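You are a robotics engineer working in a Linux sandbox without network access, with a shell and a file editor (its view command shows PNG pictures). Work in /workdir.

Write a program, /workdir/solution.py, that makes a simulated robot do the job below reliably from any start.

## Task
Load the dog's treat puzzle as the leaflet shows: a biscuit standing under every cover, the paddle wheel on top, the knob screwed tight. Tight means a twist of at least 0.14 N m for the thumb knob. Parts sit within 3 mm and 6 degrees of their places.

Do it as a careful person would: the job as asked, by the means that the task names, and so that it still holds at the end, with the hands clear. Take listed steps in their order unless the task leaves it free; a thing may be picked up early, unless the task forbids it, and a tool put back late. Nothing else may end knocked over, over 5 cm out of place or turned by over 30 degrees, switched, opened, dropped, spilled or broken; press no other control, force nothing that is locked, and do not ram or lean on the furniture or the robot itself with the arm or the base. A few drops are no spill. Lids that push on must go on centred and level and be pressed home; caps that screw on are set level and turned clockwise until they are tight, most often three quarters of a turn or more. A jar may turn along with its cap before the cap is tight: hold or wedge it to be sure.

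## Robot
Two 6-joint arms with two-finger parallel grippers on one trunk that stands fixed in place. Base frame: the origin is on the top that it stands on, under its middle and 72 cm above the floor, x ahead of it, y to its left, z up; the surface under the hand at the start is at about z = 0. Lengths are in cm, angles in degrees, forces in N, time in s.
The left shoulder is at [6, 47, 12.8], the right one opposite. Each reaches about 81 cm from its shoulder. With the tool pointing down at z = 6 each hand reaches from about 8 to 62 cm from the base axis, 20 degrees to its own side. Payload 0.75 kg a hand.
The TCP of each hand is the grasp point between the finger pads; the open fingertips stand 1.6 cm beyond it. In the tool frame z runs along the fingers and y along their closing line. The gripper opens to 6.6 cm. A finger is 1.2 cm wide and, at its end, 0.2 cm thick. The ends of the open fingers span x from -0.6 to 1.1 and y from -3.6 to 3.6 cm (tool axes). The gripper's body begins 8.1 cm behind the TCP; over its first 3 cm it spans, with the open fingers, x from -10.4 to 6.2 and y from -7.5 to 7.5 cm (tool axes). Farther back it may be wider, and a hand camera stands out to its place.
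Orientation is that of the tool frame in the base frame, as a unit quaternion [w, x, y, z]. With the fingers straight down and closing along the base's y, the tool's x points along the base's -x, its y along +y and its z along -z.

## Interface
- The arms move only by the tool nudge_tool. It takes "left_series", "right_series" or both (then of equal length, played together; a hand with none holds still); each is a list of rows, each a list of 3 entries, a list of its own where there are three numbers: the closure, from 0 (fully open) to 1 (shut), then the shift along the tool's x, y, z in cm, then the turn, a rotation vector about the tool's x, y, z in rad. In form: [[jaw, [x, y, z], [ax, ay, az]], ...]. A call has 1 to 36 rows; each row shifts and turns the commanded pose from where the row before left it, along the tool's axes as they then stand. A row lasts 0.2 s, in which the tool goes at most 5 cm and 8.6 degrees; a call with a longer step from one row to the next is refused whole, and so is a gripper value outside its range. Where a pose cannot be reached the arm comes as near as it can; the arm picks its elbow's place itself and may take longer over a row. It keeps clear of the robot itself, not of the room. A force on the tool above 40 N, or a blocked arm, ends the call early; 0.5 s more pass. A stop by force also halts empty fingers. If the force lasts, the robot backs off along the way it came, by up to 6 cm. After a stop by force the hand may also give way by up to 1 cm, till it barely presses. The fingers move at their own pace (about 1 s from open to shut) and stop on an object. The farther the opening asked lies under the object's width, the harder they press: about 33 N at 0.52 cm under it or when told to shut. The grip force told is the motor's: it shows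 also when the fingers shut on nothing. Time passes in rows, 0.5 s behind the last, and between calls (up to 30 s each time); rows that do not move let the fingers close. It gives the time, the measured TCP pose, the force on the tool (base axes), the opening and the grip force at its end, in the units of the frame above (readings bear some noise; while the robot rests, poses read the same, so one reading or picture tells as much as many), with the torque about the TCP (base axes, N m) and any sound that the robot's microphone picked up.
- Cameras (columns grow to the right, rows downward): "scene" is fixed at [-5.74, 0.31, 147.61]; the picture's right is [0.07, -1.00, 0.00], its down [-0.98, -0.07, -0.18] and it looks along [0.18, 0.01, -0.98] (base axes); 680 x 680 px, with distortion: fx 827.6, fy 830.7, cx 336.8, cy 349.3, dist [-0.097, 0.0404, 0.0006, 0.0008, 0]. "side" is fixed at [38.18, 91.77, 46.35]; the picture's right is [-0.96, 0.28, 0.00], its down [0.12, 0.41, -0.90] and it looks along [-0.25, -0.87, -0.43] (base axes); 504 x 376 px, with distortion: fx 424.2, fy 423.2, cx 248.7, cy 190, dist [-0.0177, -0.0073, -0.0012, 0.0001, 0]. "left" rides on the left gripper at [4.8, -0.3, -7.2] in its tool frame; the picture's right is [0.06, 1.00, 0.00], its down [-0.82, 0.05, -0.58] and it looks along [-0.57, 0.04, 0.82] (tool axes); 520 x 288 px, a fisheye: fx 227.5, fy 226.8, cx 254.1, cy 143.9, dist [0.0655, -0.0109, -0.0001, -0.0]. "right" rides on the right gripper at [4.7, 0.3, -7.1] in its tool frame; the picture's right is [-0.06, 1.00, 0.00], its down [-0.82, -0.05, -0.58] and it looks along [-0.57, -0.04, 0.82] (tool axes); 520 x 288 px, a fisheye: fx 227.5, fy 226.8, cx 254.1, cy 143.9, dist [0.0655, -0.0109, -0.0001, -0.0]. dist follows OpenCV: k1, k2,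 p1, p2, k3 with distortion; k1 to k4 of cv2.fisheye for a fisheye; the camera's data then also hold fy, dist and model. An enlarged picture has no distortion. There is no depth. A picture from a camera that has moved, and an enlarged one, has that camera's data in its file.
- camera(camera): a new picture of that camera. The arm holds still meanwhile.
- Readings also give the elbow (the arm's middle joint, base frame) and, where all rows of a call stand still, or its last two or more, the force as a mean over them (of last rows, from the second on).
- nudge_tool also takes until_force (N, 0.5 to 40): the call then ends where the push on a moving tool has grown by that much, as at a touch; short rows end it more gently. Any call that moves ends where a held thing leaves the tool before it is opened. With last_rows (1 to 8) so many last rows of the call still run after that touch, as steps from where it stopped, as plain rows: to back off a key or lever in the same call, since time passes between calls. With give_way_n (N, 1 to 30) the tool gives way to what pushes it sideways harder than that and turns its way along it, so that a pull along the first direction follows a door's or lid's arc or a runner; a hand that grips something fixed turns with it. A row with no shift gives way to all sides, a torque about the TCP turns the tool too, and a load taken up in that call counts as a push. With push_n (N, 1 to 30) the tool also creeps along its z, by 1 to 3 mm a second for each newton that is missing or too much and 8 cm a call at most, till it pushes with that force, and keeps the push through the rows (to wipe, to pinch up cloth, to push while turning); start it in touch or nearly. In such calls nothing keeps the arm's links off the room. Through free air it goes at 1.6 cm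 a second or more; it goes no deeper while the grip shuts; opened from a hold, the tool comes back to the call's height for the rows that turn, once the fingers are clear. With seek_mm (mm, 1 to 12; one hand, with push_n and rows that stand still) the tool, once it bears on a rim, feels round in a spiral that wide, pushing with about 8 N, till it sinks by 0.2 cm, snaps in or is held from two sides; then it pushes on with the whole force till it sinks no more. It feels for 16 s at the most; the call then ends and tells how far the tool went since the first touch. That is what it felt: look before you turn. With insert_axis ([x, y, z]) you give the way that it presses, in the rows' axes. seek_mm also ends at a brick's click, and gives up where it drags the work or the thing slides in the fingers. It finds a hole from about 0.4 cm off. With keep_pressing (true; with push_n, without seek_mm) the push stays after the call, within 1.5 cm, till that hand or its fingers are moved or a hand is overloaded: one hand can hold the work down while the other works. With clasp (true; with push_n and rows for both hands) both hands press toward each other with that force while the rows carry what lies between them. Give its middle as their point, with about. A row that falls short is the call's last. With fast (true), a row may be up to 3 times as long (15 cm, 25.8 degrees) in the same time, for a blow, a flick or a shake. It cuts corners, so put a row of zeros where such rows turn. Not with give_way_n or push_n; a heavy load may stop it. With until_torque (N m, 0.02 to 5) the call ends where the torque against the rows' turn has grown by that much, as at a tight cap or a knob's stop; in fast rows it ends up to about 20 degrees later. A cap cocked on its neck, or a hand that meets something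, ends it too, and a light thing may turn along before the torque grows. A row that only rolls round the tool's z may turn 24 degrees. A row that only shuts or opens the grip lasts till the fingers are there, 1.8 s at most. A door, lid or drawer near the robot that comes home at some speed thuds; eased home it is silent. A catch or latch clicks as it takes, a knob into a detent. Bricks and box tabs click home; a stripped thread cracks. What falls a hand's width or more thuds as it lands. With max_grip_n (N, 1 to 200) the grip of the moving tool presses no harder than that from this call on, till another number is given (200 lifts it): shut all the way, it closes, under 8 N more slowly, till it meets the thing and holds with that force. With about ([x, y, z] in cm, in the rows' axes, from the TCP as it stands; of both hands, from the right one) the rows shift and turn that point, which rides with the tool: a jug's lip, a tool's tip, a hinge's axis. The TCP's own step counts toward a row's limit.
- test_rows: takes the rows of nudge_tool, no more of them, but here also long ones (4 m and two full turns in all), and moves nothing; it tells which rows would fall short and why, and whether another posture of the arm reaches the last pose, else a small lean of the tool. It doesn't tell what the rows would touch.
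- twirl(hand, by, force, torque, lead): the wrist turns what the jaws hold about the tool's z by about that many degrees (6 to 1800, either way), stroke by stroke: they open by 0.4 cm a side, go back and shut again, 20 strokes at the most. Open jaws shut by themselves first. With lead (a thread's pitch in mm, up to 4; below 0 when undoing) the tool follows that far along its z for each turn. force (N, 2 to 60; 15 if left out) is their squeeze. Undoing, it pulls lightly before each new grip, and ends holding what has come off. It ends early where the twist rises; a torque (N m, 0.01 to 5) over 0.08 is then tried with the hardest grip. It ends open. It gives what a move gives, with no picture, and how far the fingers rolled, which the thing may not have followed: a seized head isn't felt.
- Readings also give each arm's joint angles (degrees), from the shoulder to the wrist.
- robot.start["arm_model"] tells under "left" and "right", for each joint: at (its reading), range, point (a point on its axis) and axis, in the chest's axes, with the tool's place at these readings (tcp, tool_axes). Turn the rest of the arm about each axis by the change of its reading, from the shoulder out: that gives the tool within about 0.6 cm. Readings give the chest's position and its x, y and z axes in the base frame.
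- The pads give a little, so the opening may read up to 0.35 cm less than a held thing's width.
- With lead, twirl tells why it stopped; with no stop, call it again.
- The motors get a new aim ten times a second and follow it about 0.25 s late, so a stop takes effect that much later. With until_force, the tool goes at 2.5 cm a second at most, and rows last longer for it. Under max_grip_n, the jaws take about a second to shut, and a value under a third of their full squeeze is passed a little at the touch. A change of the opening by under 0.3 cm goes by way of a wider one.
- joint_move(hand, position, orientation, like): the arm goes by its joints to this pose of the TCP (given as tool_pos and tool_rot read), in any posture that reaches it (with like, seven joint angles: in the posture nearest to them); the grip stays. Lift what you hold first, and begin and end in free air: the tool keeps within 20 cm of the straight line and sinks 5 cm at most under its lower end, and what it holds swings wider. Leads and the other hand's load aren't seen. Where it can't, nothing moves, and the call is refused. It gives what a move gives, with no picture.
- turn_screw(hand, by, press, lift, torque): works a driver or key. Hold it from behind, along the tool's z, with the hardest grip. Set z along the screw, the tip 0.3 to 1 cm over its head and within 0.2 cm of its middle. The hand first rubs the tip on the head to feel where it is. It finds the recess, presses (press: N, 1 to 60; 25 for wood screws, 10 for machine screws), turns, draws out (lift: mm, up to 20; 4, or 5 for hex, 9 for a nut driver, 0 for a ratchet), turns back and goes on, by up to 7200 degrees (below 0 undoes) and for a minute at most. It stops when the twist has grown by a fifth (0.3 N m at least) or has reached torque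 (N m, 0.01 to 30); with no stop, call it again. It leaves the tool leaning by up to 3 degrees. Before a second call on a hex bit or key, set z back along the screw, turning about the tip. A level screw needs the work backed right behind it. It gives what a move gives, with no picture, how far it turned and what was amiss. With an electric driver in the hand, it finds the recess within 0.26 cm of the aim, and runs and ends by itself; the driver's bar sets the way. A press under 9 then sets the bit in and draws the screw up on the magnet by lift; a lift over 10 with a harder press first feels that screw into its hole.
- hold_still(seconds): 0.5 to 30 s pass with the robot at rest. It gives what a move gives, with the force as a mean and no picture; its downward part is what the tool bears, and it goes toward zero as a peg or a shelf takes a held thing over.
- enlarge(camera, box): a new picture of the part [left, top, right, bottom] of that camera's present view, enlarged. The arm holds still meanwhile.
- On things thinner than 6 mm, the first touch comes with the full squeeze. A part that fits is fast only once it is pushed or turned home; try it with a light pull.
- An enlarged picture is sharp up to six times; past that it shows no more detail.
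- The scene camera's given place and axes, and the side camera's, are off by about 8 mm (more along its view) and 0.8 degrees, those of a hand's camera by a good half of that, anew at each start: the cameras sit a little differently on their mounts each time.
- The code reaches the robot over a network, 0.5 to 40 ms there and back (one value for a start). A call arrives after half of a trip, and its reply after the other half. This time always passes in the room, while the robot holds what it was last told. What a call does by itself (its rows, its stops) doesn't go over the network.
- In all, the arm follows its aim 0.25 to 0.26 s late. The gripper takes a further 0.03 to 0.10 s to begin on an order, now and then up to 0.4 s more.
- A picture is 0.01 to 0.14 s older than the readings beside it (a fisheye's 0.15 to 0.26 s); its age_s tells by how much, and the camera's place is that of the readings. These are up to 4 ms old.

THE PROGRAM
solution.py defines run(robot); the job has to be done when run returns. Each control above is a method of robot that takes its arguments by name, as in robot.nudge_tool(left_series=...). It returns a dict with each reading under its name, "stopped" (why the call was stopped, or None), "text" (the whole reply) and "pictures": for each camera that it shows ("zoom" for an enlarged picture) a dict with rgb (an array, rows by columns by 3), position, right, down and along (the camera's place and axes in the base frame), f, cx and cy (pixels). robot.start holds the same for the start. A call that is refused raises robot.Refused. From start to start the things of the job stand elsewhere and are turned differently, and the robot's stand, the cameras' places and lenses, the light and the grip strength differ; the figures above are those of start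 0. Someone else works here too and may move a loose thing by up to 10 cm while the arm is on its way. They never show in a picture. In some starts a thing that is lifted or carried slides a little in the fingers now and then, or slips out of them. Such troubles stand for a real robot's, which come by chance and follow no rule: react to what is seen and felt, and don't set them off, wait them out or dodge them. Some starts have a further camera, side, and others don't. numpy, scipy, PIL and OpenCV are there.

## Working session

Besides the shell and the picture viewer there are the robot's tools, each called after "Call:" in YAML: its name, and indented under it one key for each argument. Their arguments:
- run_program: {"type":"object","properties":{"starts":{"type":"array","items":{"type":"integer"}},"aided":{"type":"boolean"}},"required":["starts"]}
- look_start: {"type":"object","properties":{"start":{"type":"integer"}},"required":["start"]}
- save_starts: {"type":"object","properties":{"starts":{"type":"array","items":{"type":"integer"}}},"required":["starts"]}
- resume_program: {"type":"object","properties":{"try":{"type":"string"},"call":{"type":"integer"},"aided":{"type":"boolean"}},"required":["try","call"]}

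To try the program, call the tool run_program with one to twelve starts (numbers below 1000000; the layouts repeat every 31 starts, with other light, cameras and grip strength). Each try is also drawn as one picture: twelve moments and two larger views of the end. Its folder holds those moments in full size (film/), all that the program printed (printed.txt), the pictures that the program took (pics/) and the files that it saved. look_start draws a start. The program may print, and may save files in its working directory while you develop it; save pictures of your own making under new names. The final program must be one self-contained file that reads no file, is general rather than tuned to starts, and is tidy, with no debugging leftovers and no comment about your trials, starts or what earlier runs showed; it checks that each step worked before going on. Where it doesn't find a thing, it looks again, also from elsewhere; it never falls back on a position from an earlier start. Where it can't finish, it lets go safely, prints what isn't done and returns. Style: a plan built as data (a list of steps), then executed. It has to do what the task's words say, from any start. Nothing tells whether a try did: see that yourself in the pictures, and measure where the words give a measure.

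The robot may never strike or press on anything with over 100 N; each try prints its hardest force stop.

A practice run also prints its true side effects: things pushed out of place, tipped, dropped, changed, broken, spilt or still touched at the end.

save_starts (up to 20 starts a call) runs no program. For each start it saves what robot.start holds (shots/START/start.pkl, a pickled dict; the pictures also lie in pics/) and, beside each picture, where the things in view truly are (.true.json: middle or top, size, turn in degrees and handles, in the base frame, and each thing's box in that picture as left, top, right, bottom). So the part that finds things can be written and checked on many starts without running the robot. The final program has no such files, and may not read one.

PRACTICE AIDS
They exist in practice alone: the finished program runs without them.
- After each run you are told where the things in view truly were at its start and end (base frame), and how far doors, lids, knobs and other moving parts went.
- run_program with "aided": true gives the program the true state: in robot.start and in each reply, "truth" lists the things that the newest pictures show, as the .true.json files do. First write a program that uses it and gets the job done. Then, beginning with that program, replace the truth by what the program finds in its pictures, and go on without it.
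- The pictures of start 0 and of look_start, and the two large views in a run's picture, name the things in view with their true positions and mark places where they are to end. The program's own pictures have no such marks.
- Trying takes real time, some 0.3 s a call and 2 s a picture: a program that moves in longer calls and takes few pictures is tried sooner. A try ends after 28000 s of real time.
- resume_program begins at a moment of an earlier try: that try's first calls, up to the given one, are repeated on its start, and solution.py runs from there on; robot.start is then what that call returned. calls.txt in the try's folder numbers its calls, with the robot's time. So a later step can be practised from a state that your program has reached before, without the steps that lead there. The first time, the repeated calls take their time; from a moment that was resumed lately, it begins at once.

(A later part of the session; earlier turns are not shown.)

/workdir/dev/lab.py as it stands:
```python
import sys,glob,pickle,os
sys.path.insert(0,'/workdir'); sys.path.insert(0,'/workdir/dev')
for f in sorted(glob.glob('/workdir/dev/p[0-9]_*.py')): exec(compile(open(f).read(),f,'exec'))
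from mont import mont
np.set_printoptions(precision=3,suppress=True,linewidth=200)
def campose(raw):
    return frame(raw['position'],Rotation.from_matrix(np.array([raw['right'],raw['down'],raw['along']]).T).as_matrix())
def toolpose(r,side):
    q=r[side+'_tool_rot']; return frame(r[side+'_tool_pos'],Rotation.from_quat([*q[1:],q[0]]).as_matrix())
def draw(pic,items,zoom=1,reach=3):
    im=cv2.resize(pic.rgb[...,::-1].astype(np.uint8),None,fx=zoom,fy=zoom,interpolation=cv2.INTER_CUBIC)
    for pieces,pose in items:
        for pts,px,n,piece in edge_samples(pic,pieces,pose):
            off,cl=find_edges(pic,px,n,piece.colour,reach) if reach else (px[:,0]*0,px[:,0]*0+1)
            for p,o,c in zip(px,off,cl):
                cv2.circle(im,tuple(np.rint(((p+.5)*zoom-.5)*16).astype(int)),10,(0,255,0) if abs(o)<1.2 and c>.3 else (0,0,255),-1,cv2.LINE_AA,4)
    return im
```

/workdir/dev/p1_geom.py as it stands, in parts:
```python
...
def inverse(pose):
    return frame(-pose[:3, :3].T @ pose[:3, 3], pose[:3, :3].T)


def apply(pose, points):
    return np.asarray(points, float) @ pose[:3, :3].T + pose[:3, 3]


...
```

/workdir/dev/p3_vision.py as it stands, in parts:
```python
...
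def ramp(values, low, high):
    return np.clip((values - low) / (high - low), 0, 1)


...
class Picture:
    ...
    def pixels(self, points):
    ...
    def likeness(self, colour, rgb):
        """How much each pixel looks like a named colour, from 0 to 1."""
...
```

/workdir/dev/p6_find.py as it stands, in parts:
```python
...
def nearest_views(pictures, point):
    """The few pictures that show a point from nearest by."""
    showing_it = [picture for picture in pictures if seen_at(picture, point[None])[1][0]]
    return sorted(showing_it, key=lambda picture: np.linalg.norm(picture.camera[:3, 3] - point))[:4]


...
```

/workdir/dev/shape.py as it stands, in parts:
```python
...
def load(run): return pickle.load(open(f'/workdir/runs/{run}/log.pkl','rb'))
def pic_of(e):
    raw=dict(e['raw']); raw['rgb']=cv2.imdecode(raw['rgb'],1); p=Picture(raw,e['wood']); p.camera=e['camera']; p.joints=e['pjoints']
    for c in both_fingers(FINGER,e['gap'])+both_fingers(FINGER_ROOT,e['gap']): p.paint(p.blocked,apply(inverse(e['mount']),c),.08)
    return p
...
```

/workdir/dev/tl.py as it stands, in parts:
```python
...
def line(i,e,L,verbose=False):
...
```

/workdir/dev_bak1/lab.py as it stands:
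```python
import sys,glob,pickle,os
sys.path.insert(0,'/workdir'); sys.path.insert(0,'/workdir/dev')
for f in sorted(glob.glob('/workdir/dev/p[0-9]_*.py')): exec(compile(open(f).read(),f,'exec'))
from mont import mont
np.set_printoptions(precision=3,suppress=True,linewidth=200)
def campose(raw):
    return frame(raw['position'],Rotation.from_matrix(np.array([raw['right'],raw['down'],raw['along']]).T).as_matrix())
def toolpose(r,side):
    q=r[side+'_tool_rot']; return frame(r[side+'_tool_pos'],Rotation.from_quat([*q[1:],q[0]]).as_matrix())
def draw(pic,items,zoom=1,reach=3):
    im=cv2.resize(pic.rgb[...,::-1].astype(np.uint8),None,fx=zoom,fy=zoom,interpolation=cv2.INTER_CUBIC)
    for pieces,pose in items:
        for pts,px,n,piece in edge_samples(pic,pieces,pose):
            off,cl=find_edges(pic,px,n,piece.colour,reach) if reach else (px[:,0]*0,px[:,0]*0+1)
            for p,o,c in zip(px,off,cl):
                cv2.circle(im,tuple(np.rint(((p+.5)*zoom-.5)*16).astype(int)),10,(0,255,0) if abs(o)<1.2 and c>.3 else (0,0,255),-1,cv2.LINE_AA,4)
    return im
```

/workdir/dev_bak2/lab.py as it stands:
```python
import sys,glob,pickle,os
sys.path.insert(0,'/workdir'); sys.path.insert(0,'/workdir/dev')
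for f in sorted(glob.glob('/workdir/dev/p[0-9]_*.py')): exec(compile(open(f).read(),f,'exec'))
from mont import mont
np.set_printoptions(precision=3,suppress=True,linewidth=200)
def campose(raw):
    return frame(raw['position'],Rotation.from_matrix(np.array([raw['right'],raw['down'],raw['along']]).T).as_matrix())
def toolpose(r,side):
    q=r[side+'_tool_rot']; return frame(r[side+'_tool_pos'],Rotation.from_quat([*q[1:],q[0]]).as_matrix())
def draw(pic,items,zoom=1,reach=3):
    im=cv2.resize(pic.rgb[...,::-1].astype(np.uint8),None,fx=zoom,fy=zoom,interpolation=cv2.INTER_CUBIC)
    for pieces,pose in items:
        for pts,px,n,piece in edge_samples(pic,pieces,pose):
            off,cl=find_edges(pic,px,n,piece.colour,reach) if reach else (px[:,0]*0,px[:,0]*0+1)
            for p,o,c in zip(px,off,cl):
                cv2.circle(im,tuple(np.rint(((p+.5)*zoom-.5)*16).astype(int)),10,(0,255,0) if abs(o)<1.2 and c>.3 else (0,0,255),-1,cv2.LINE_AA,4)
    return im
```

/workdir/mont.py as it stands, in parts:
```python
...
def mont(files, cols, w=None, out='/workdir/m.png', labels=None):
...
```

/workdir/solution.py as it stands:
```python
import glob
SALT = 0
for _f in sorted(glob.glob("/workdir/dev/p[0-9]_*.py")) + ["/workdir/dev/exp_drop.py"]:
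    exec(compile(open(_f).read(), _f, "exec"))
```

Call:
run_program:
  starts: [600,601,602,603,604,605,606,607,608,609]
  aided: true

```text
start 600: the program ran to its end; ended at 697 s after 508 calls; force stops 0; side effects: none; picture: runs/028_start600/film.png
truly, at the start (base frame, cm): treat puzzle board middle [32.0, -2.7, 4.2], turned -90.0 degrees; dog biscuit middle [13.2, -7.3, 1.3], turned 106.0 degrees; round cover middle [24.2, -36.9, 1.8], turned 19.0 degrees; dog biscuit middle [30.8, 39.3, 1.3], turned -118.0 degrees; square cover middle [39.9, -37.6, 1.8], turned 112.0 degrees; dog biscuit middle [8.2, 0.4, 1.3], turned 60.0 degrees; hexagonal cover middle [19.1, -20.1, 1.8], turned -124.0 degrees; dog biscuit middle [47.4, 6.1, 1.3], turned 117.0 degrees; round cover middle [38.2, -27.0, 1.8], turned -65.0 degrees; dog biscuit middle [20.9, 33.8, 1.3], turned -130.0 degrees; square cover middle [33.1, -48.4, 1.8], turned 175.0 degrees; dog biscuit middle [14.7, 9.1, 1.3], turned 131.0 degrees; hexagonal cover middle [27.5, -20.5, 1.8], turned 112.0 degrees; spinner hub middle [47.8, -8.4, 2.0], turned -176.0 degrees; paddle wheel middle [42.5, 23.9, 0.8], turned 93.0 degrees; thumb knob middle [45.2, -26.0, 1.0], turned -116.0 degrees
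truly, at the end (base frame, cm): treat puzzle board middle [32.0, -2.7, 4.2], turned -90.0 degrees; dog biscuit middle [13.2, -7.3, 1.3], turned 106.0 degrees; round cover middle [32.0, 5.7, 3.8], turned -42.0 degrees; dog biscuit middle [30.8, 39.3, 1.3], turned -118.0 degrees; square cover middle [39.3, -6.9, 3.8], turned -89.0 degrees; dog biscuit middle [8.2, 0.4, 1.3], turned 60.0 degrees; hexagonal cover middle [39.3, 1.6, 3.8], turned -151.0 degrees; dog biscuit middle [47.4, 6.1, 1.3], turned 117.0 degrees; round cover middle [32.0, -11.1, 3.8], turned -65.0 degrees; dog biscuit middle [20.9, 33.8, 1.3], turned -130.0 degrees; square cover middle [24.7, 1.5, 3.8], turned 89.0 degrees; dog biscuit middle [14.7, 9.1, 1.3], turned 131.0 degrees; hexagonal cover middle [24.7, -6.8, 3.8], turned 150.0 degrees; spinner hub middle [36.6, -1.7, 3.5], turned -163.0 degrees; paddle wheel middle [42.5, 23.9, 0.8], turned 93.0 degrees; thumb knob middle [45.2, -26.0, 1.0], turned -116.0 degrees
DROP spinner hub from [ 6.  -2.6 11. ]
Setback at 'slide the hub onto the post': dropped on purpose
DROP spinner hub from [ 5.1 -0.9 11.7]
Setback at 'slide the hub onto the post': dropped on purpose
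Setback at 'slide the hub onto the post': no loose spinner hub was found
Setback at 'slide the hub onto the post': the spinner hub is no longer where it was
Setback at 'slide the hub onto the post': no loose spinner hub was found
Not done: slide the hub onto the post; put the paddle wheel on top

start 601: the program ran to its end; ended at 765 s after 542 calls; force stops 0; side effects: none; picture: runs/028_start601/film.png
truly, at the start (base frame, cm): treat puzzle board middle [33.9, -3.0, 4.2], turned -90.0 degrees; dog biscuit middle [14.0, 2.9, 1.3], turned -55.0 degrees; round cover middle [13.9, -22.0, 1.8], turned -72.0 degrees; dog biscuit middle [53.7, -5.7, 1.3], turned -142.0 degrees; square cover middle [9.0, -9.2, 1.8], turned 92.0 degrees; dog biscuit middle [21.5, -19.7, 1.3], turned -174.0 degrees; hexagonal cover middle [29.1, -37.0, 1.8], turned -38.0 degrees; dog biscuit middle [23.2, 15.4, 2.0], turned 94.0 degrees; round cover middle [13.7, -29.2, 1.8], turned -85.0 degrees; dog biscuit middle [39.4, 36.5, 1.3], turned -131.0 degrees; square cover middle [37.6, -36.3, 1.8], turned 90.0 degrees; dog biscuit middle [31.3, 39.1, 1.3], turned 37.0 degrees; hexagonal cover middle [38.1, -22.9, 1.8], turned -25.0 degrees; spinner hub middle [38.2, -44.6, 2.0], turned 27.0 degrees; paddle wheel middle [42.2, 22.0, 0.8], turned 86.0 degrees; thumb knob middle [28.6, -24.8, 1.0], turned -173.0 degrees
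truly, at the end (base frame, cm): treat puzzle board middle [33.9, -3.0, 4.2], turned -90.0 degrees; dog biscuit middle [14.0, 2.9, 1.3], turned -55.0 degrees; round cover middle [33.9, -11.4, 3.8], turned -102.0 degrees; dog biscuit middle [53.7, -5.7, 1.3], turned -142.0 degrees; square cover middle [26.6, 1.1, 3.8], turned 90.0 degrees; dog biscuit middle [21.5, -19.7, 1.3], turned -174.0 degrees; hexagonal cover middle [26.7, -7.2, 3.8], turned 30.0 degrees; dog biscuit middle [23.2, 15.4, 2.0], turned 94.0 degrees; round cover middle [33.9, 5.4, 3.8], turned 155.0 degrees; dog biscuit middle [39.4, 36.5, 1.3], turned -131.0 degrees; square cover middle [41.3, -7.3, 3.8], turned 90.0 degrees; dog biscuit middle [31.3, 39.1, 1.3], turned 37.0 degrees; hexagonal cover middle [41.2, 1.3, 3.8], turned -30.0 degrees; spinner hub middle [33.9, -3.1, 4.0], turned 61.0 degrees; paddle wheel middle [32.9, -1.2, 6.7], turned 31.0 degrees; thumb knob middle [28.6, -24.8, 1.0], turned -173.0 degrees
DROP spinner hub from [ 4.1 -3.2 12. ]
Setback at 'slide the hub onto the post': dropped on purpose
DROP paddle wheel from [ 4.   2.1 12.8]
Setback at 'put the paddle wheel on top': dropped on purpose
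DROP paddle wheel from [ 3.8  1.9 10.5]
Setback at 'put the paddle wheel on top': dropped on purpose
The puzzle is loaded.

start 602: the program ran to its end; ended at 978 s after 699 calls; force stops 0; side effects: none; picture: runs/028_start602/film.png
truly, at the start (base frame, cm): treat puzzle board middle [35.6, -1.7, 4.2], turned -93.0 degrees; dog biscuit middle [9.5, 3.0, 2.0], turned 146.0 degrees; round cover middle [15.4, -35.7, 1.8], turned 113.0 degrees; dog biscuit middle [13.2, -5.2, 1.3], turned -17.0 degrees; square cover middle [27.0, -20.4, 1.8], turned -179.0 degrees; dog biscuit middle [22.3, 28.6, 1.3], turned 32.0 degrees; hexagonal cover middle [24.1, -33.6, 1.8], turned -92.0 degrees; dog biscuit middle [9.1, 31.0, 1.3], turned -135.0 degrees; round cover middle [37.1, -47.0, 1.8], turned -11.0 degrees; dog biscuit middle [47.3, 37.3, 1.3], turned 177.0 degrees; square cover middle [33.8, -32.8, 1.8], turned -71.0 degrees; dog biscuit middle [17.6, 31.3, 1.3], turned -12.0 degrees; hexagonal cover middle [9.7, -16.0, 1.8], turned -151.0 degrees; spinner hub middle [36.3, -21.8, 2.0], turned 132.0 degrees; paddle wheel middle [36.5, 22.1, 0.8], turned 1.0 degrees; thumb knob middle [26.9, -46.3, 1.0], turned 91.0 degrees
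truly, at the end (base frame, cm): treat puzzle board middle [35.6, -1.7, 4.2], turned -92.0 degrees; dog biscuit middle [9.5, 3.0, 2.0], turned 146.0 degrees; round cover middle [35.9, 6.7, 3.8], turned -46.0 degrees; dog biscuit middle [13.2, -5.2, 1.3], turned -17.0 degrees; square cover middle [42.7, -6.2, 3.8], turned -92.0 degrees; dog biscuit middle [22.3, 28.6, 1.3], turned 32.0 degrees; hexagonal cover middle [43.1, 2.2, 3.8], turned 148.0 degrees; dog biscuit middle [9.1, 31.0, 1.3], turned -135.0 degrees; round cover middle [35.2, -10.1, 3.8], turned 47.0 degrees; dog biscuit middle [47.3, 37.3, 1.3], turned 177.0 degrees; square cover middle [28.6, 2.8, 3.8], turned -3.0 degrees; dog biscuit middle [17.6, 31.3, 1.3], turned -12.0 degrees; hexagonal cover middle [28.2, -5.5, 3.8], turned -153.0 degrees; spinner hub middle [35.6, -1.7, 4.0], turned 101.0 degrees; paddle wheel middle [34.6, 0.1, 6.7], turned 28.0 degrees; thumb knob middle [26.9, -46.3, 1.0], turned 91.0 degrees
Setback at 'put a cover over every biscuit': the round cover does not go into its place
DROP spinner hub from [  3.2 -10.1  12.7]
Setback at 'slide the hub onto the post': dropped on purpose
DROP spinner hub from [ 3.3 -9.9 11.8]
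Setback at 'slide the hub onto the post': dropped on purpose
DROP paddle wheel from [ 0.5  3.2 13.4]
Setback at 'put the paddle wheel on top': dropped on purpose
The puzzle is loaded.

start 603: the program ran to its end; ended at 842 s after 596 calls; force stops 0; side effects: none; picture: runs/028_start603/film.png
truly, at the start (base frame, cm): treat puzzle board middle [33.6, -7.0, 4.2], turned -92.0 degrees; dog biscuit middle [43.0, 32.5, 1.3], turned 93.0 degrees; round cover middle [20.6, -52.8, 1.8], turned -169.0 degrees; dog biscuit middle [14.6, 5.3, 1.3], turned -47.0 degrees; square cover middle [41.0, -27.2, 1.8], turned 109.0 degrees; dog biscuit middle [16.1, -8.5, 1.3], turned -94.0 degrees; hexagonal cover middle [47.1, -39.7, 1.8], turned 62.0 degrees; dog biscuit middle [8.7, 3.5, 1.3], turned -156.0 degrees; round cover middle [38.2, -47.3, 1.8], turned 36.0 degrees; dog biscuit middle [29.5, 24.4, 2.0], turned 81.0 degrees; square cover middle [37.9, -36.8, 1.8], turned -162.0 degrees; dog biscuit middle [8.5, 16.6, 1.3], turned -169.0 degrees; hexagonal cover middle [27.4, -27.3, 1.8], turned -45.0 degrees; spinner hub middle [24.5, -43.9, 2.0], turned -163.0 degrees; paddle wheel middle [41.6, 17.4, 0.8], turned 88.0 degrees; thumb knob middle [15.2, -25.1, 1.0], turned 157.0 degrees
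truly, at the end (base frame, cm): treat puzzle board middle [33.6, -7.0, 4.2], turned -92.0 degrees; dog biscuit middle [43.0, 32.5, 1.3], turned 93.0 degrees; round cover middle [33.8, 1.4, 3.8], turned -141.0 degrees; dog biscuit middle [14.6, 5.3, 1.3], turned -47.0 degrees; square cover middle [26.5, -2.5, 3.8], turned 88.0 degrees; dog biscuit middle [16.1, -8.5, 1.3], turned -94.0 degrees; hexagonal cover middle [40.9, -3.0, 3.8], turned 89.0 degrees; dog biscuit middle [8.7, 3.5, 1.3], turned -156.0 degrees; round cover middle [33.3, -15.4, 3.8], turned 35.0 degrees; dog biscuit middle [29.5, 24.4, 2.0], turned 81.0 degrees; square cover middle [40.8, -11.4, 3.8], turned -2.0 degrees; dog biscuit middle [8.5, 16.6, 1.3], turned -169.0 degrees; hexagonal cover middle [26.2, -10.9, 3.8], turned -32.0 degrees; spinner hub middle [33.5, -7.1, 4.0], turned 162.0 degrees; paddle wheel middle [35.7, -7.1, 6.7], turned -92.0 degrees; thumb knob middle [15.2, -25.1, 1.0], turned 157.0 degrees
DROP spinner hub from [ 3.  -1.4 12.4]
Setback at 'slide the hub onto the post': dropped on purpose
DROP spinner hub from [ 2.3 -1.  10.9]
Setback at 'slide the hub onto the post': dropped on purpose
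DROP paddle wheel from [ 4.7 11.2 12.1]
Setback at 'put the paddle wheel on top': dropped on purpose
The puzzle is loaded.

start 604: the program ran to its end; ended at 838 s after 581 calls; force stops 0; side effects: none; picture: runs/028_start604/film.png
truly, at the start (base frame, cm): treat puzzle board middle [26.1, -6.4, 4.2], turned -83.0 degrees; dog biscuit middle [6.7, 10.3, 1.3], turned 153.0 degrees; round cover middle [45.6, -34.0, 1.8], turned -47.0 degrees; dog biscuit middle [29.4, 39.0, 1.3], turned 92.0 degrees; square cover middle [32.4, -34.0, 1.8], turned -101.0 degrees; dog biscuit middle [33.7, 13.7, 1.3], turned -46.0 degrees; hexagonal cover middle [24.5, -50.1, 1.8], turned -83.0 degrees; dog biscuit middle [25.0, 21.9, 2.0], turned -42.0 degrees; round cover middle [42.9, -41.3, 1.8], turned -138.0 degrees; dog biscuit middle [18.2, 29.0, 0.9], turned 45.0 degrees; square cover middle [23.6, -26.3, 1.8], turned -31.0 degrees; dog biscuit middle [8.4, 28.9, 1.3], turned 42.0 degrees; hexagonal cover middle [45.1, -17.8, 1.8], turned -165.0 degrees; spinner hub middle [44.6, -26.6, 2.0], turned 155.0 degrees; paddle wheel middle [42.3, 26.1, 0.8], turned 94.0 degrees; thumb knob middle [12.9, -31.3, 1.0], turned 56.0 degrees
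truly, at the end (base frame, cm): treat puzzle board middle [26.1, -6.4, 4.2], turned -83.0 degrees; dog biscuit middle [6.7, 10.3, 1.3], turned 153.0 degrees; round cover middle [27.0, -14.7, 3.8], turned -160.0 degrees; dog biscuit middle [29.4, 39.0, 1.3], turned 92.0 degrees; square cover middle [33.8, -9.7, 3.8], turned -83.0 degrees; dog biscuit middle [33.7, 13.7, 1.3], turned -46.0 degrees; hexagonal cover middle [32.8, -1.4, 3.8], turned 157.0 degrees; dog biscuit middle [25.0, 21.9, 2.0], turned -42.0 degrees; round cover middle [25.1, 2.0, 3.8], turned -113.0 degrees; dog biscuit middle [18.2, 29.0, 0.9], turned 45.0 degrees; square cover middle [18.3, -3.0, 3.8], turned 6.0 degrees; dog biscuit middle [8.4, 28.9, 1.3], turned 42.0 degrees; hexagonal cover middle [19.3, -11.3, 3.8], turned 97.0 degrees; spinner hub middle [26.0, -6.3, 4.0], turned 139.0 degrees; paddle wheel middle [25.2, -8.2, 6.7], turned 157.0 degrees; thumb knob middle [12.9, -31.3, 1.0], turned 56.0 degrees
Setback at 'put a cover over every biscuit': the round cover is no longer where it was
DROP spinner hub from [ 4.7 -0.2 11.6]
Setback at 'slide the hub onto the post': dropped on purpose
DROP paddle wheel from [17.1 27.6 12.6]
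Setback at 'put the paddle wheel on top': dropped on purpose
DROP paddle wheel from [ 6.6  8.9 13.8]
Setback at 'put the paddle wheel on top': dropped on purpose
The puzzle is loaded.

start 605: the program ran to its end; ended at 784 s after 565 calls; force stops 0; side effects: none; picture: runs/028_start605/film.png
truly, at the start (base frame, cm): treat puzzle board middle [31.7, -4.3, 4.2], turned -91.0 degrees; dog biscuit middle [25.1, 19.2, 2.0], turned 168.0 degrees; round cover middle [10.1, -18.9, 1.8], turned -180.0 degrees; dog biscuit middle [38.2, 14.7, 1.3], turned 52.0 degrees; square cover middle [10.5, -7.8, 1.8], turned -104.0 degrees; dog biscuit middle [14.4, 5.1, 1.3], turned 42.0 degrees; hexagonal cover middle [44.3, -31.5, 1.8], turned -177.0 degrees; dog biscuit middle [20.0, 19.8, 2.0], turned -12.0 degrees; round cover middle [27.8, -36.1, 1.8], turned 176.0 degrees; dog biscuit middle [12.7, -0.4, 1.3], turned 135.0 degrees; square cover middle [28.9, -23.8, 1.8], turned 127.0 degrees; dog biscuit middle [14.6, 15.9, 0.9], turned -75.0 degrees; hexagonal cover middle [28.0, -46.9, 1.8], turned -33.0 degrees; spinner hub middle [39.0, -24.0, 2.0], turned -25.0 degrees; paddle wheel middle [40.1, 27.2, 0.8], turned 92.0 degrees; thumb knob middle [13.8, -32.9, 1.0], turned 121.0 degrees
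truly, at the end (base frame, cm): treat puzzle board middle [31.7, -4.3, 4.2], turned -91.0 degrees; dog biscuit middle [25.1, 19.2, 2.0], turned 168.0 degrees; round cover middle [31.6, -12.7, 3.8], turned 150.0 degrees; dog biscuit middle [38.2, 14.7, 1.3], turned 52.0 degrees; square cover middle [24.5, 0.0, 3.8], turned -91.0 degrees; dog biscuit middle [14.4, 5.1, 1.3], turned 42.0 degrees; hexagonal cover middle [39.1, -0.1, 3.8], turned -150.0 degrees; dog biscuit middle [20.0, 19.8, 2.0], turned -12.0 degrees; round cover middle [31.8, 4.1, 3.8], turned 160.0 degrees; dog biscuit middle [12.7, -0.4, 1.3], turned 135.0 degrees; square cover middle [39.0, -8.6, 3.8], turned 179.0 degrees; dog biscuit middle [14.6, 15.9, 0.9], turned -75.0 degrees; hexagonal cover middle [24.5, -8.5, 3.8], turned 29.0 degrees; spinner hub middle [31.7, -4.3, 4.0], turned -21.0 degrees; paddle wheel middle [30.7, -2.5, 6.7], turned 30.0 degrees; thumb knob middle [13.8, -32.9, 1.0], turned 121.0 degrees
Setback at 'put a cover over every biscuit': the hexagonal cover is no longer where it was
DROP spinner hub from [1.6 2.3 9.8]
Setback at 'slide the hub onto the post': dropped on purpose
DROP paddle wheel from [ 4.6  4.  13.1]
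Setback at 'put the paddle wheel on top': dropped on purpose
DROP paddle wheel from [ 4.6  3.8 11.6]
Setback at 'put the paddle wheel on top': dropped on purpose
The puzzle is loaded.

start 606: the program ran to its end; ended at 683 s after 488 calls; force stops 0; side effects: none; picture: runs/028_start606/film.png
truly, at the start (base frame, cm): treat puzzle board middle [27.1, -4.0, 4.2], turned -87.0 degrees; dog biscuit middle [21.1, 35.3, 1.3], turned -78.0 degrees; round cover middle [36.1, -23.8, 1.8], turned -106.0 degrees; dog biscuit middle [27.8, 11.2, 0.9], turned 44.0 degrees; square cover middle [6.2, -18.6, 1.8], turned 130.0 degrees; dog biscuit middle [5.4, 7.7, 1.3], turned 133.0 degrees; hexagonal cover middle [29.8, -22.7, 1.8], turned -3.0 degrees; dog biscuit middle [2.5, 17.8, 1.3], turned -25.0 degrees; round cover middle [29.7, -51.6, 1.8], turned -50.0 degrees; dog biscuit middle [10.7, -0.6, 1.3], turned 81.0 degrees; square cover middle [23.5, -41.9, 1.8], turned 106.0 degrees; dog biscuit middle [16.5, 13.9, 2.0], turned -26.0 degrees; hexagonal cover middle [22.0, -23.9, 1.8], turned -89.0 degrees; spinner hub middle [43.9, 4.3, 2.0], turned 18.0 degrees; paddle wheel middle [37.6, 23.7, 0.8], turned 88.0 degrees; thumb knob middle [29.3, -32.6, 1.0], turned 108.0 degrees
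truly, at the end (base frame, cm): treat puzzle board middle [27.1, -4.0, 4.2], turned -87.0 degrees; dog biscuit middle [21.1, 35.3, 1.3], turned -78.0 degrees; round cover middle [27.6, -12.4, 3.8], turned -73.0 degrees; dog biscuit middle [27.8, 11.2, 0.9], turned 44.0 degrees; square cover middle [19.7, -0.2, 3.8], turned 93.0 degrees; dog biscuit middle [5.4, 7.7, 1.3], turned 133.0 degrees; hexagonal cover middle [34.1, 0.6, 3.8], turned 33.0 degrees; dog biscuit middle [2.5, 17.8, 1.3], turned -25.0 degrees; round cover middle [26.7, 4.4, 3.8], turned 19.0 degrees; dog biscuit middle [10.7, -0.6, 1.3], turned 81.0 degrees; square cover middle [34.7, -7.8, 3.8], turned 93.0 degrees; dog biscuit middle [16.5, 13.9, 2.0], turned -26.0 degrees; hexagonal cover middle [20.1, -8.5, 3.8], turned -87.0 degrees; spinner hub middle [45.0, 4.5, 1.5], turned -120.0 degrees; paddle wheel middle [37.6, 23.7, 0.8], turned 88.0 degrees; thumb knob middle [29.3, -32.6, 1.0], turned 108.0 degrees
DROP spinner hub from [ 9.6  4.3 10.2]
Setback at 'slide the hub onto the post': dropped on purpose
Setback at 'slide the hub onto the post': no loose spinner hub was found
Setback at 'slide the hub onto the post': no loose spinner hub was found
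Setback at 'slide the hub onto the post': the spinner hub is no longer where it was
Setback at 'slide the hub onto the post': no loose spinner hub was found
Not done: slide the hub onto the post; put the paddle wheel on top

start 607: the program ran to its end; ended at 788 s after 558 calls; force stops 0; side effects: none; picture: runs/028_start607/film.png
truly, at the start (base frame, cm): treat puzzle board middle [32.0, -2.7, 4.2], turned -90.0 degrees; dog biscuit middle [9.2, 24.9, 1.3], turned 21.0 degrees; round cover middle [28.1, -50.4, 1.8], turned -143.0 degrees; dog biscuit middle [9.9, 7.6, 1.3], turned -23.0 degrees; square cover middle [45.2, -22.2, 1.8], turned -32.0 degrees; dog biscuit middle [11.8, 0.5, 1.3], turned -23.0 degrees; hexagonal cover middle [5.1, -14.4, 1.8], turned -172.0 degrees; dog biscuit middle [48.3, 9.1, 1.3], turned 42.0 degrees; round cover middle [24.4, -20.5, 1.8], turned 42.0 degrees; dog biscuit middle [5.6, 10.4, 1.3], turned 89.0 degrees; square cover middle [39.0, -39.5, 1.8], turned -124.0 degrees; dog biscuit middle [27.2, 13.9, 2.0], turned 13.0 degrees; hexagonal cover middle [8.6, -26.4, 1.8], turned 85.0 degrees; spinner hub middle [14.3, -32.9, 2.0], turned -177.0 degrees; paddle wheel middle [41.5, 22.8, 0.8], turned -84.0 degrees; thumb knob middle [35.2, -32.7, 1.0], turned 146.0 degrees
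truly, at the end (base frame, cm): treat puzzle board middle [32.0, -2.7, 4.2], turned -90.0 degrees; dog biscuit middle [9.2, 24.9, 1.3], turned 21.0 degrees; round cover middle [32.0, 5.7, 3.8], turned 53.0 degrees; dog biscuit middle [9.9, 7.6, 1.3], turned -23.0 degrees; square cover middle [24.7, 1.6, 3.8], turned -180.0 degrees; dog biscuit middle [11.8, 0.5, 1.3], turned -23.0 degrees; hexagonal cover middle [24.8, -6.8, 3.8], turned -150.0 degrees; dog biscuit middle [48.3, 9.1, 1.3], turned 42.0 degrees; round cover middle [32.0, -11.1, 3.8], turned 40.0 degrees; dog biscuit middle [5.6, 10.4, 1.3], turned 89.0 degrees; square cover middle [39.3, -6.9, 3.8], turned -90.0 degrees; dog biscuit middle [27.2, 13.9, 2.0], turned 13.0 degrees; hexagonal cover middle [39.3, 1.5, 3.8], turned -150.0 degrees; spinner hub middle [32.0, -2.7, 4.0], turned -168.0 degrees; paddle wheel middle [30.9, -4.4, 6.7], turned 146.0 degrees; thumb knob middle [35.2, -32.7, 1.0], turned 146.0 degrees
DROP spinner hub from [-2.1 -5.7 12.2]
Setback at 'slide the hub onto the post': dropped on purpose
DROP paddle wheel from [ 6.1 10.1 13.9]
Setback at 'put the paddle wheel on top': dropped on purpose
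DROP paddle wheel from [ 7.  12.6 11.2]
Setback at 'put the paddle wheel on top': dropped on purpose
The puzzle is loaded.

start 608: the program ran to its end; ended at 826 s after 591 calls; force stops 0; side effects: none; picture: runs/028_start608/film.png
truly, at the start (base frame, cm): treat puzzle board middle [32.0, -2.7, 4.2], turned -90.0 degrees; dog biscuit middle [28.9, 33.0, 2.0], turned -42.0 degrees; round cover middle [37.8, -19.7, 1.8], turned 120.0 degrees; dog biscuit middle [14.4, -7.8, 1.3], turned 113.0 degrees; square cover middle [35.5, -28.8, 1.8], turned -174.0 degrees; dog biscuit middle [27.9, 14.3, 0.9], turned -179.0 degrees; hexagonal cover middle [18.5, -21.4, 1.8], turned 84.0 degrees; dog biscuit middle [5.1, 16.1, 1.3], turned -97.0 degrees; round cover middle [25.4, -23.4, 1.8], turned -82.0 degrees; dog biscuit middle [16.3, 3.3, 1.3], turned -152.0 degrees; square cover middle [20.4, -36.0, 1.8], turned -127.0 degrees; dog biscuit middle [24.5, 24.4, 2.0], turned 8.0 degrees; hexagonal cover middle [42.0, -33.3, 1.8], turned 107.0 degrees; spinner hub middle [45.8, -24.5, 2.0], turned -60.0 degrees; paddle wheel middle [41.9, 23.3, 0.8], turned 90.0 degrees; thumb knob middle [39.2, -44.0, 1.0], turned -142.0 degrees
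truly, at the end (base frame, cm): treat puzzle board middle [32.3, -3.1, 4.2], turned -90.0 degrees; dog biscuit middle [28.9, 33.0, 2.0], turned -42.0 degrees; round cover middle [32.3, -11.5, 3.8], turned 135.0 degrees; dog biscuit middle [14.4, -7.8, 1.3], turned 113.0 degrees; square cover middle [39.6, -7.3, 3.8], turned -91.0 degrees; dog biscuit middle [27.9, 14.3, 0.9], turned -179.0 degrees; hexagonal cover middle [39.6, 1.1, 3.8], turned 90.0 degrees; dog biscuit middle [5.1, 16.1, 1.3], turned -97.0 degrees; round cover middle [32.3, 5.2, 3.8], turned -63.0 degrees; dog biscuit middle [16.3, 3.3, 1.3], turned -152.0 degrees; square cover middle [25.0, 1.0, 3.8], turned -90.0 degrees; dog biscuit middle [24.5, 24.4, 2.0], turned 8.0 degrees; hexagonal cover middle [25.1, -7.3, 3.8], turned 29.0 degrees; spinner hub middle [32.8, 1.6, 3.5], turned 112.0 degrees; paddle wheel middle [41.9, 23.3, 0.8], turned 90.0 degrees; thumb knob middle [39.2, -44.0, 1.0], turned -142.0 degrees
Setback at 'put a cover over every biscuit': the hexagonal cover is no longer where it was
DROP spinner hub from [ 5.5 -4.5 11.3]
Setback at 'slide the hub onto the post': dropped on purpose
Setback at 'slide the hub onto the post': the fingers met something beside the spinner hub
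Setback at 'slide the hub onto the post': the fingers met something beside the spinner hub
Setback at 'slide the hub onto the post': the fingers met something beside the spinner hub
Setback at 'slide the hub onto the post': the fingers met something beside the spinner hub
Not done: slide the hub onto the post; put the paddle wheel on top

start 609: the program ran to its end; ended at 770 s after 535 calls; force stops 0; side effects: none; picture: runs/028_start609/film.png
truly, at the start (base frame, cm): treat puzzle board middle [32.0, -2.7, 4.2], turned -90.0 degrees; dog biscuit middle [16.9, 30.3, 1.3], turned 144.0 degrees; round cover middle [3.5, -21.7, 1.8], turned -45.0 degrees; dog biscuit middle [49.5, -1.3, 1.3], turned -25.0 degrees; square cover middle [28.9, -29.4, 1.8], turned -46.0 degrees; dog biscuit middle [9.5, 19.2, 1.3], turned -114.0 degrees; hexagonal cover middle [40.1, -41.5, 1.8], turned -141.0 degrees; dog biscuit middle [13.5, -3.0, 1.3], turned 34.0 degrees; round cover middle [12.3, -16.4, 1.8], turned -66.0 degrees; dog biscuit middle [4.3, 16.5, 1.3], turned -117.0 degrees; square cover middle [42.4, -26.3, 1.8], turned 162.0 degrees; dog biscuit middle [27.2, 26.3, 2.0], turned 3.0 degrees; hexagonal cover middle [29.0, -22.1, 1.8], turned -124.0 degrees; spinner hub middle [31.9, -46.3, 2.0], turned -42.0 degrees; paddle wheel middle [42.9, 22.7, 0.8], turned 91.0 degrees; thumb knob middle [49.1, -12.7, 1.0], turned -81.0 degrees
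truly, at the end (base frame, cm): treat puzzle board middle [32.0, -2.7, 4.2], turned -90.0 degrees; dog biscuit middle [16.9, 30.3, 1.3], turned 144.0 degrees; round cover middle [32.1, 5.7, 3.8], turned 120.0 degrees; dog biscuit middle [49.5, -1.3, 1.3], turned -25.0 degrees; square cover middle [29.6, -20.7, 2.0], turned 157.0 degrees; dog biscuit middle [9.5, 19.2, 1.3], turned -114.0 degrees; hexagonal cover middle [39.3, 1.5, 3.8], turned -91.0 degrees; dog biscuit middle [13.5, -3.0, 1.3], turned 34.0 degrees; round cover middle [32.0, -11.1, 3.8], turned -81.0 degrees; dog biscuit middle [4.3, 16.5, 1.3], turned -117.0 degrees; square cover middle [24.7, 1.6, 3.8], turned 0.0 degrees; dog biscuit middle [27.2, 26.3, 2.0], turned 3.0 degrees; hexagonal cover middle [24.8, -6.8, 3.8], turned -91.0 degrees; spinner hub middle [33.9, -7.1, 3.5], turned -92.0 degrees; paddle wheel middle [42.9, 22.7, 0.8], turned 91.0 degrees; thumb knob middle [49.1, -12.7, 1.0], turned -81.0 degrees
DROP spinner hub from [ 5.3 -4.8 12.5]
Setback at 'slide the hub onto the post': dropped on purpose
Setback at 'slide the hub onto the post': the spinner hub is no longer where it was
Setback at 'put a cover over every biscuit': the fingers did not close on the square cover
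Setback at 'put a cover over every biscuit': the fingers did not close on the square cover
Setback at 'put a cover over every biscuit': the fingers did not close on the square cover
Not done: put a cover over every biscuit; slide the hub onto the post; put the paddle wheel on top
```

```bash
cd /workdir/dev; cp final_v1.txt ../solution.py; export OMP_NUM_THREADS=1 OPENBLAS_NUM_THREADS=1; cat > v.py <<'E'
from tl import *
for run in sys.argv[1:]:
    L=load(run); print('==',run)
    i0=next(i for i,e in enumerate(L) if e.get('drop'))
    last=None
    for i in range(i0,len(L)):
        e=L[i]
        if e['tag']=='look' and e.get('truth'):
            for t in e['truth']:
                if t['name']=='spinner hub':
                    s=(t['centre'],t['tilt'],t['yaw'])
                    if s!=last and t['centre'][2]<8: print(i,'   truth',s)
                    last=s
        if e['tag'] in('choose','trouble','inserted') or e.get('drop') or e.get('fallen') or (e['tag']=='found' and e['name'] not in('biscuit','paddle wheel','thumb knob')):
            print(line(i,e,L,1)[:330])
E
python v.py 028_start600 028_start606 028_start608 028_start609
```

```text
== 028_start600
396 note drop=spinner hub
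397 TROUBLE dropped on purpose
402    truth ([37.1, -3.5, 4.0], 180, -106.0)
503   found spinner hub [36.99 -3.72  1.9 ] share 0.96
504 CHOOSE spinner hub right cost 0.2 tilt 0 at [37.  -3.7  1.9] lean 0 -> [31.9 -2.9] relay False
519 note drop=spinner hub
520 TROUBLE dropped on purpose
525    truth ([36.6, -1.7, 3.5], 90, -163.0)
668 note fallen=spinner hub fits=[([30.6, 29.2, 1.5], 90, 0.34, 53), ([33.9, -2.2, 3.4], 90, 0.34, 51), ([36.3, -1.4, 1.5], 16, 0.43, 152), ([50.7, -29.2, 4.8], 49, 0.39, 42), ([47.6, -43.1, 0.7], 50, 0.22, 28), ([53.6, -27.6, 1.9], 86, 0.32, 38), ([48.4, -23.2, 0.9], 52, 0.24, 23)]
669 TROUBLE no loose spinner hub was found
813 note fallen=spinner hub fits=[([51.6, -26.5, 1.6], 90, 0.36, 44), ([33.7, -2.3, 3.4], 90, 0.38, 59), ([33.0, -1.9, 4.5], 85, 0.34, 64), ([2.1, -0.0, 8.8], 121, 0.57, 71), ([48.2, 38.5, -0.4], 51, 0.32, 30), ([46.3, -43.5, 3.1], 54, 0.21, 22), ([53.0, -44.7, 1.3], 39, 0.36, 73), ([52.1, -32.5, 3.0], 60, 0.28, 83)]
814 CHOOSE spinner hub left cost 17.3 tilt -90 at [ 2.1 -0.   8.8] lean 121 -> [13.8 25.4] relay True
818 TROUBLE the spinner hub is no longer where it was
966 note fallen=spinner hub fits=[([-2.6, 39.3, -0.2], 0, 0.36, 46), ([34.8, -3.8, 3.5], 90, 0.44, 53), ([39.3, -1.0, 5.4], 102, 0.47, 85), ([3.1, 0.4, -0.1], 26, 0.38, 112), ([2.9, -1.7, 0.3], 31, 0.37, 90), ([52.7, -28.4, 2.4], 78, 0.31, 63), ([2.8, -2.3, 1.2], 58, 0.33, 71), ([48.2, -43.4, 0.2], 53, 0.25, 26), ([0.7, 3.7, 0.8
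967 TROUBLE no loose spinner hub was found
== 028_start606
406 note drop=spinner hub
407 TROUBLE dropped on purpose
412    truth ([45.0, 4.5, 1.5], 90, -120.0)
553 note fallen=spinner hub fits=[([49.4, -15.2, 1.5], 90, 0.38, 49), ([27.4, -13.7, 3.4], 90, 0.33, 52), ([3.7, 2.8, 2.6], 75, 0.28, 27), ([46.3, 35.6, 5.5], 40, 0.14, 37), ([2.2, -2.8, 0.5], 54, 0.29, 88), ([2.6, -2.7, 0.9], 72, 0.29, 66), ([47.3, -0.4, 3.6], 45, 0.25, 68), ([47.9, 19.4, 2.8], 38, 0.15, 49)]
554 TROUBLE no loose spinner hub was found
698 note fallen=spinner hub fits=[([51.1, -8.6, 1.4], 90, 0.33, 36), ([49.4, 39.3, -0.1], 80, 0.27, 60), ([43.7, 37.1, 8.0], 77, 0.17, 31), ([49.8, 24.2, 2.1], 16, 0.3, 31), ([54.5, -38.9, 8.1], 71, 0.24, 22), ([45.8, -48.3, 3.1], 70, 0.27, 26)]
699 TROUBLE no loose spinner hub was found
841 note fallen=spinner hub fits=[([48.8, -24.9, 1.6], 90, 0.34, 41), ([49.6, 38.7, -0.6], 34, 0.31, 57), ([2.5, 0.1, 9.0], 124, 0.58, 85), ([44.9, 3.8, 1.1], 75, 0.32, 61), ([51.3, 14.3, 1.9], 110, 0.21, 38), ([50.1, 0.1, -0.6], 54, 0.23, 78), ([48.6, 21.3, 1.1], 30, 0.16, 61)]
842 CHOOSE spinner hub right cost 15.4 tilt -90 at [2.5 0.1 9. ] lean 124 -> [ 13.9 -20.8] relay True
846 TROUBLE the spinner hub is no longer where it was
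990 note fallen=spinner hub fits=[([48.5, -7.2, 1.5], 90, 0.45, 61), ([27.5, -13.8, 3.4], 90, 0.35, 57), ([4.2, 3.1, 3.2], 90, 0.39, 38), ([1.8, -3.1, 0.3], 57, 0.3, 90), ([2.8, -2.1, 0.8], 53, 0.22, 67), ([47.6, -0.7, 3.7], 47, 0.23, 61), ([55.1, -39.3, 9.0], 74, 0.25, 23)]
991 TROUBLE no loose spinner hub was found
== 028_start608
484 note drop=spinner hub
485 TROUBLE dropped on purpose
490    truth ([32.5, 2.1, 3.5], 90, 112.0)
592   found spinner hub [30.84  1.17  3.36] share 0.88
593 CHOOSE spinner hub right cost 36.3 tilt -58 at [30.8  1.2  3.4] lean 90 -> [ 31.2 -20.8] relay True
607 TROUBLE the fingers met something beside the spinner hub
713   found spinner hub [30.82  1.16  3.4 ] share 0.96
714 CHOOSE spinner hub left cost 34.7 tilt -50 at [30.8  1.2  3.4] lean 90 -> [18.4  8. ] relay True
724 TROUBLE the fingers met something beside the spinner hub
727    truth ([32.6, 1.9, 3.5], 90, 112.0)
828   found spinner hub [30.99  0.94  3.33] share 0.92
829 CHOOSE spinner hub right cost 34.1 tilt -50 at [31.   0.9  3.3] lean 90 -> [ 18.4 -11.2] relay True
839 TROUBLE the fingers met something beside the spinner hub
944   found spinner hub [30.96  0.94  3.43] share 0.88
945 CHOOSE spinner hub left cost 37.3 tilt 45 at [31.   0.9  3.4] lean 90 -> [18.4  8. ] relay True
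961 TROUBLE the fingers met something beside the spinner hub
== 028_start609
375 note drop=spinner hub
376 TROUBLE dropped on purpose
381    truth ([34.0, -7.2, 3.5], 90, -93.0)
481   found spinner hub [32.52 -6.71  3.52] share 0.92
482 CHOOSE spinner hub right cost 15.2 tilt -58 at [32.5 -6.7  3.5] lean 90 -> [ 31.2 -20.8] relay True
496    truth ([33.9, -7.1, 3.5], 90, -92.0)
504 CHOOSE spinner hub right cost 0.1 tilt 0 at [ 31.1 -20.6   0. ] lean 0 -> [32.4 -2.2] relay False
508 TROUBLE the spinner hub is no longer where it was
634   found spinner hub [32.38 -6.54  3.43] share 0.97
675 note fallen=square cover fits=[([30.6, -20.4, -0.2], 0, 0.52, 100), ([23.7, 4.6, 2.0], 0, 0.12, 24), ([30.8, -20.6, -0.1], 3, 0.6, 150), ([51.7, 19.1, 0.7], 47, 0.3, 44), ([38.0, 24.0, 0.2], 11, 0.31, 63), ([40.9, 26.7, 4.3], 35, 0.12, 26)]
676 CHOOSE square cover right cost 0.2 tilt 0 at [ 30.8 -20.6  -0.1] lean 3 -> [39.7 -6.5] relay False
689 TROUBLE the fingers did not close on the square cover
810   found spinner hub [32.4  -6.53  3.44] share 0.99
851 note fallen=square cover fits=[([30.6, -20.5, -0.0], 0, 0.55, 104), ([30.5, -20.5, -0.1], 4, 0.68, 169), ([43.5, 25.6, 3.5], 16, 0.21, 44), ([42.1, 23.6, 6.5], 54, 0.18, 46), ([43.5, 17.8, 3.2], 28, 0.17, 30)]
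852 CHOOSE square cover right cost 0.2 tilt 0 at [ 30.5 -20.5  -0.1] lean 4 -> [39.7 -6.4] relay False
863 TROUBLE the fingers did not close on the square cover
982   found spinner hub [32.43 -6.57  3.55] share 0.93
1023 note fallen=square cover fits=[([30.5, -20.4, -0.4], 0, 0.62, 123), ([30.5, -20.4, -0.4], 2, 0.6, 147), ([28.6, -23.8, 8.7], 28, 0.17, 37), ([45.6, 20.4, 0.2], 24, 0.13, 26), ([39.2, 22.4, 1.1], 31, 0.14, 42), ([28.6, -16.3, 7.6], 32, 0.3, 81), ([45.4, 21.5, 0.7], 9, 0.25, 44)]
1024 CHOOSE square cover right cost 0.2 tilt 0 at [ 30.5 -20.4  -0.4] lean 0 -> [39.7 -6.4] relay False
1035 TROUBLE the fingers did not close on the square cover
```

```bash
cd /workdir/dev; export OMP_NUM_THREADS=1 OPENBLAS_NUM_THREADS=1; cat > v.py <<'E'
from shape import *
ims=[];lab=[]
for run,a,b,mid in (('028_start600',520,668,[36.6,-1.9,3.5]),('028_start606',407,553,[45,4.5,1.5]),('028_start608',485,592,[32.6,1.9,3.5]),('028_start609',376,481,[34,-7,3.5])):
    L=load(run); P=[pic_of(e) for e in L[a:b] if e['tag']=='look']; mid=np.array(mid)
    for p in nearest_views(P,mid):
        u=p.pixels(apply(inverse(p.camera),mid)); 
        im=cv2.resize(cv2.getRectSubPix(p.rgb[...,::-1].astype(np.uint8),(90,90),tuple(map(float,u))),(200,200),interpolation=cv2.INTER_CUBIC)
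        lk=cv2.resize(cv2.getRectSubPix((255*ramp(p.likeness('ivory',p.rgb),0,.5)).astype(np.uint8),(90,90),tuple(map(float,u))),(200,200))
        ims+= [im,cv2.cvtColor(lk,cv2.COLOR_GRAY2BGR)]; lab+=[run[-3:],'']
    while len(ims)%8: ims.append(np.zeros((200,200,3),np.uint8)); lab.append('')
mont(ims,8,labels=lab)
E
python v.py
```

```text
(no output)
```

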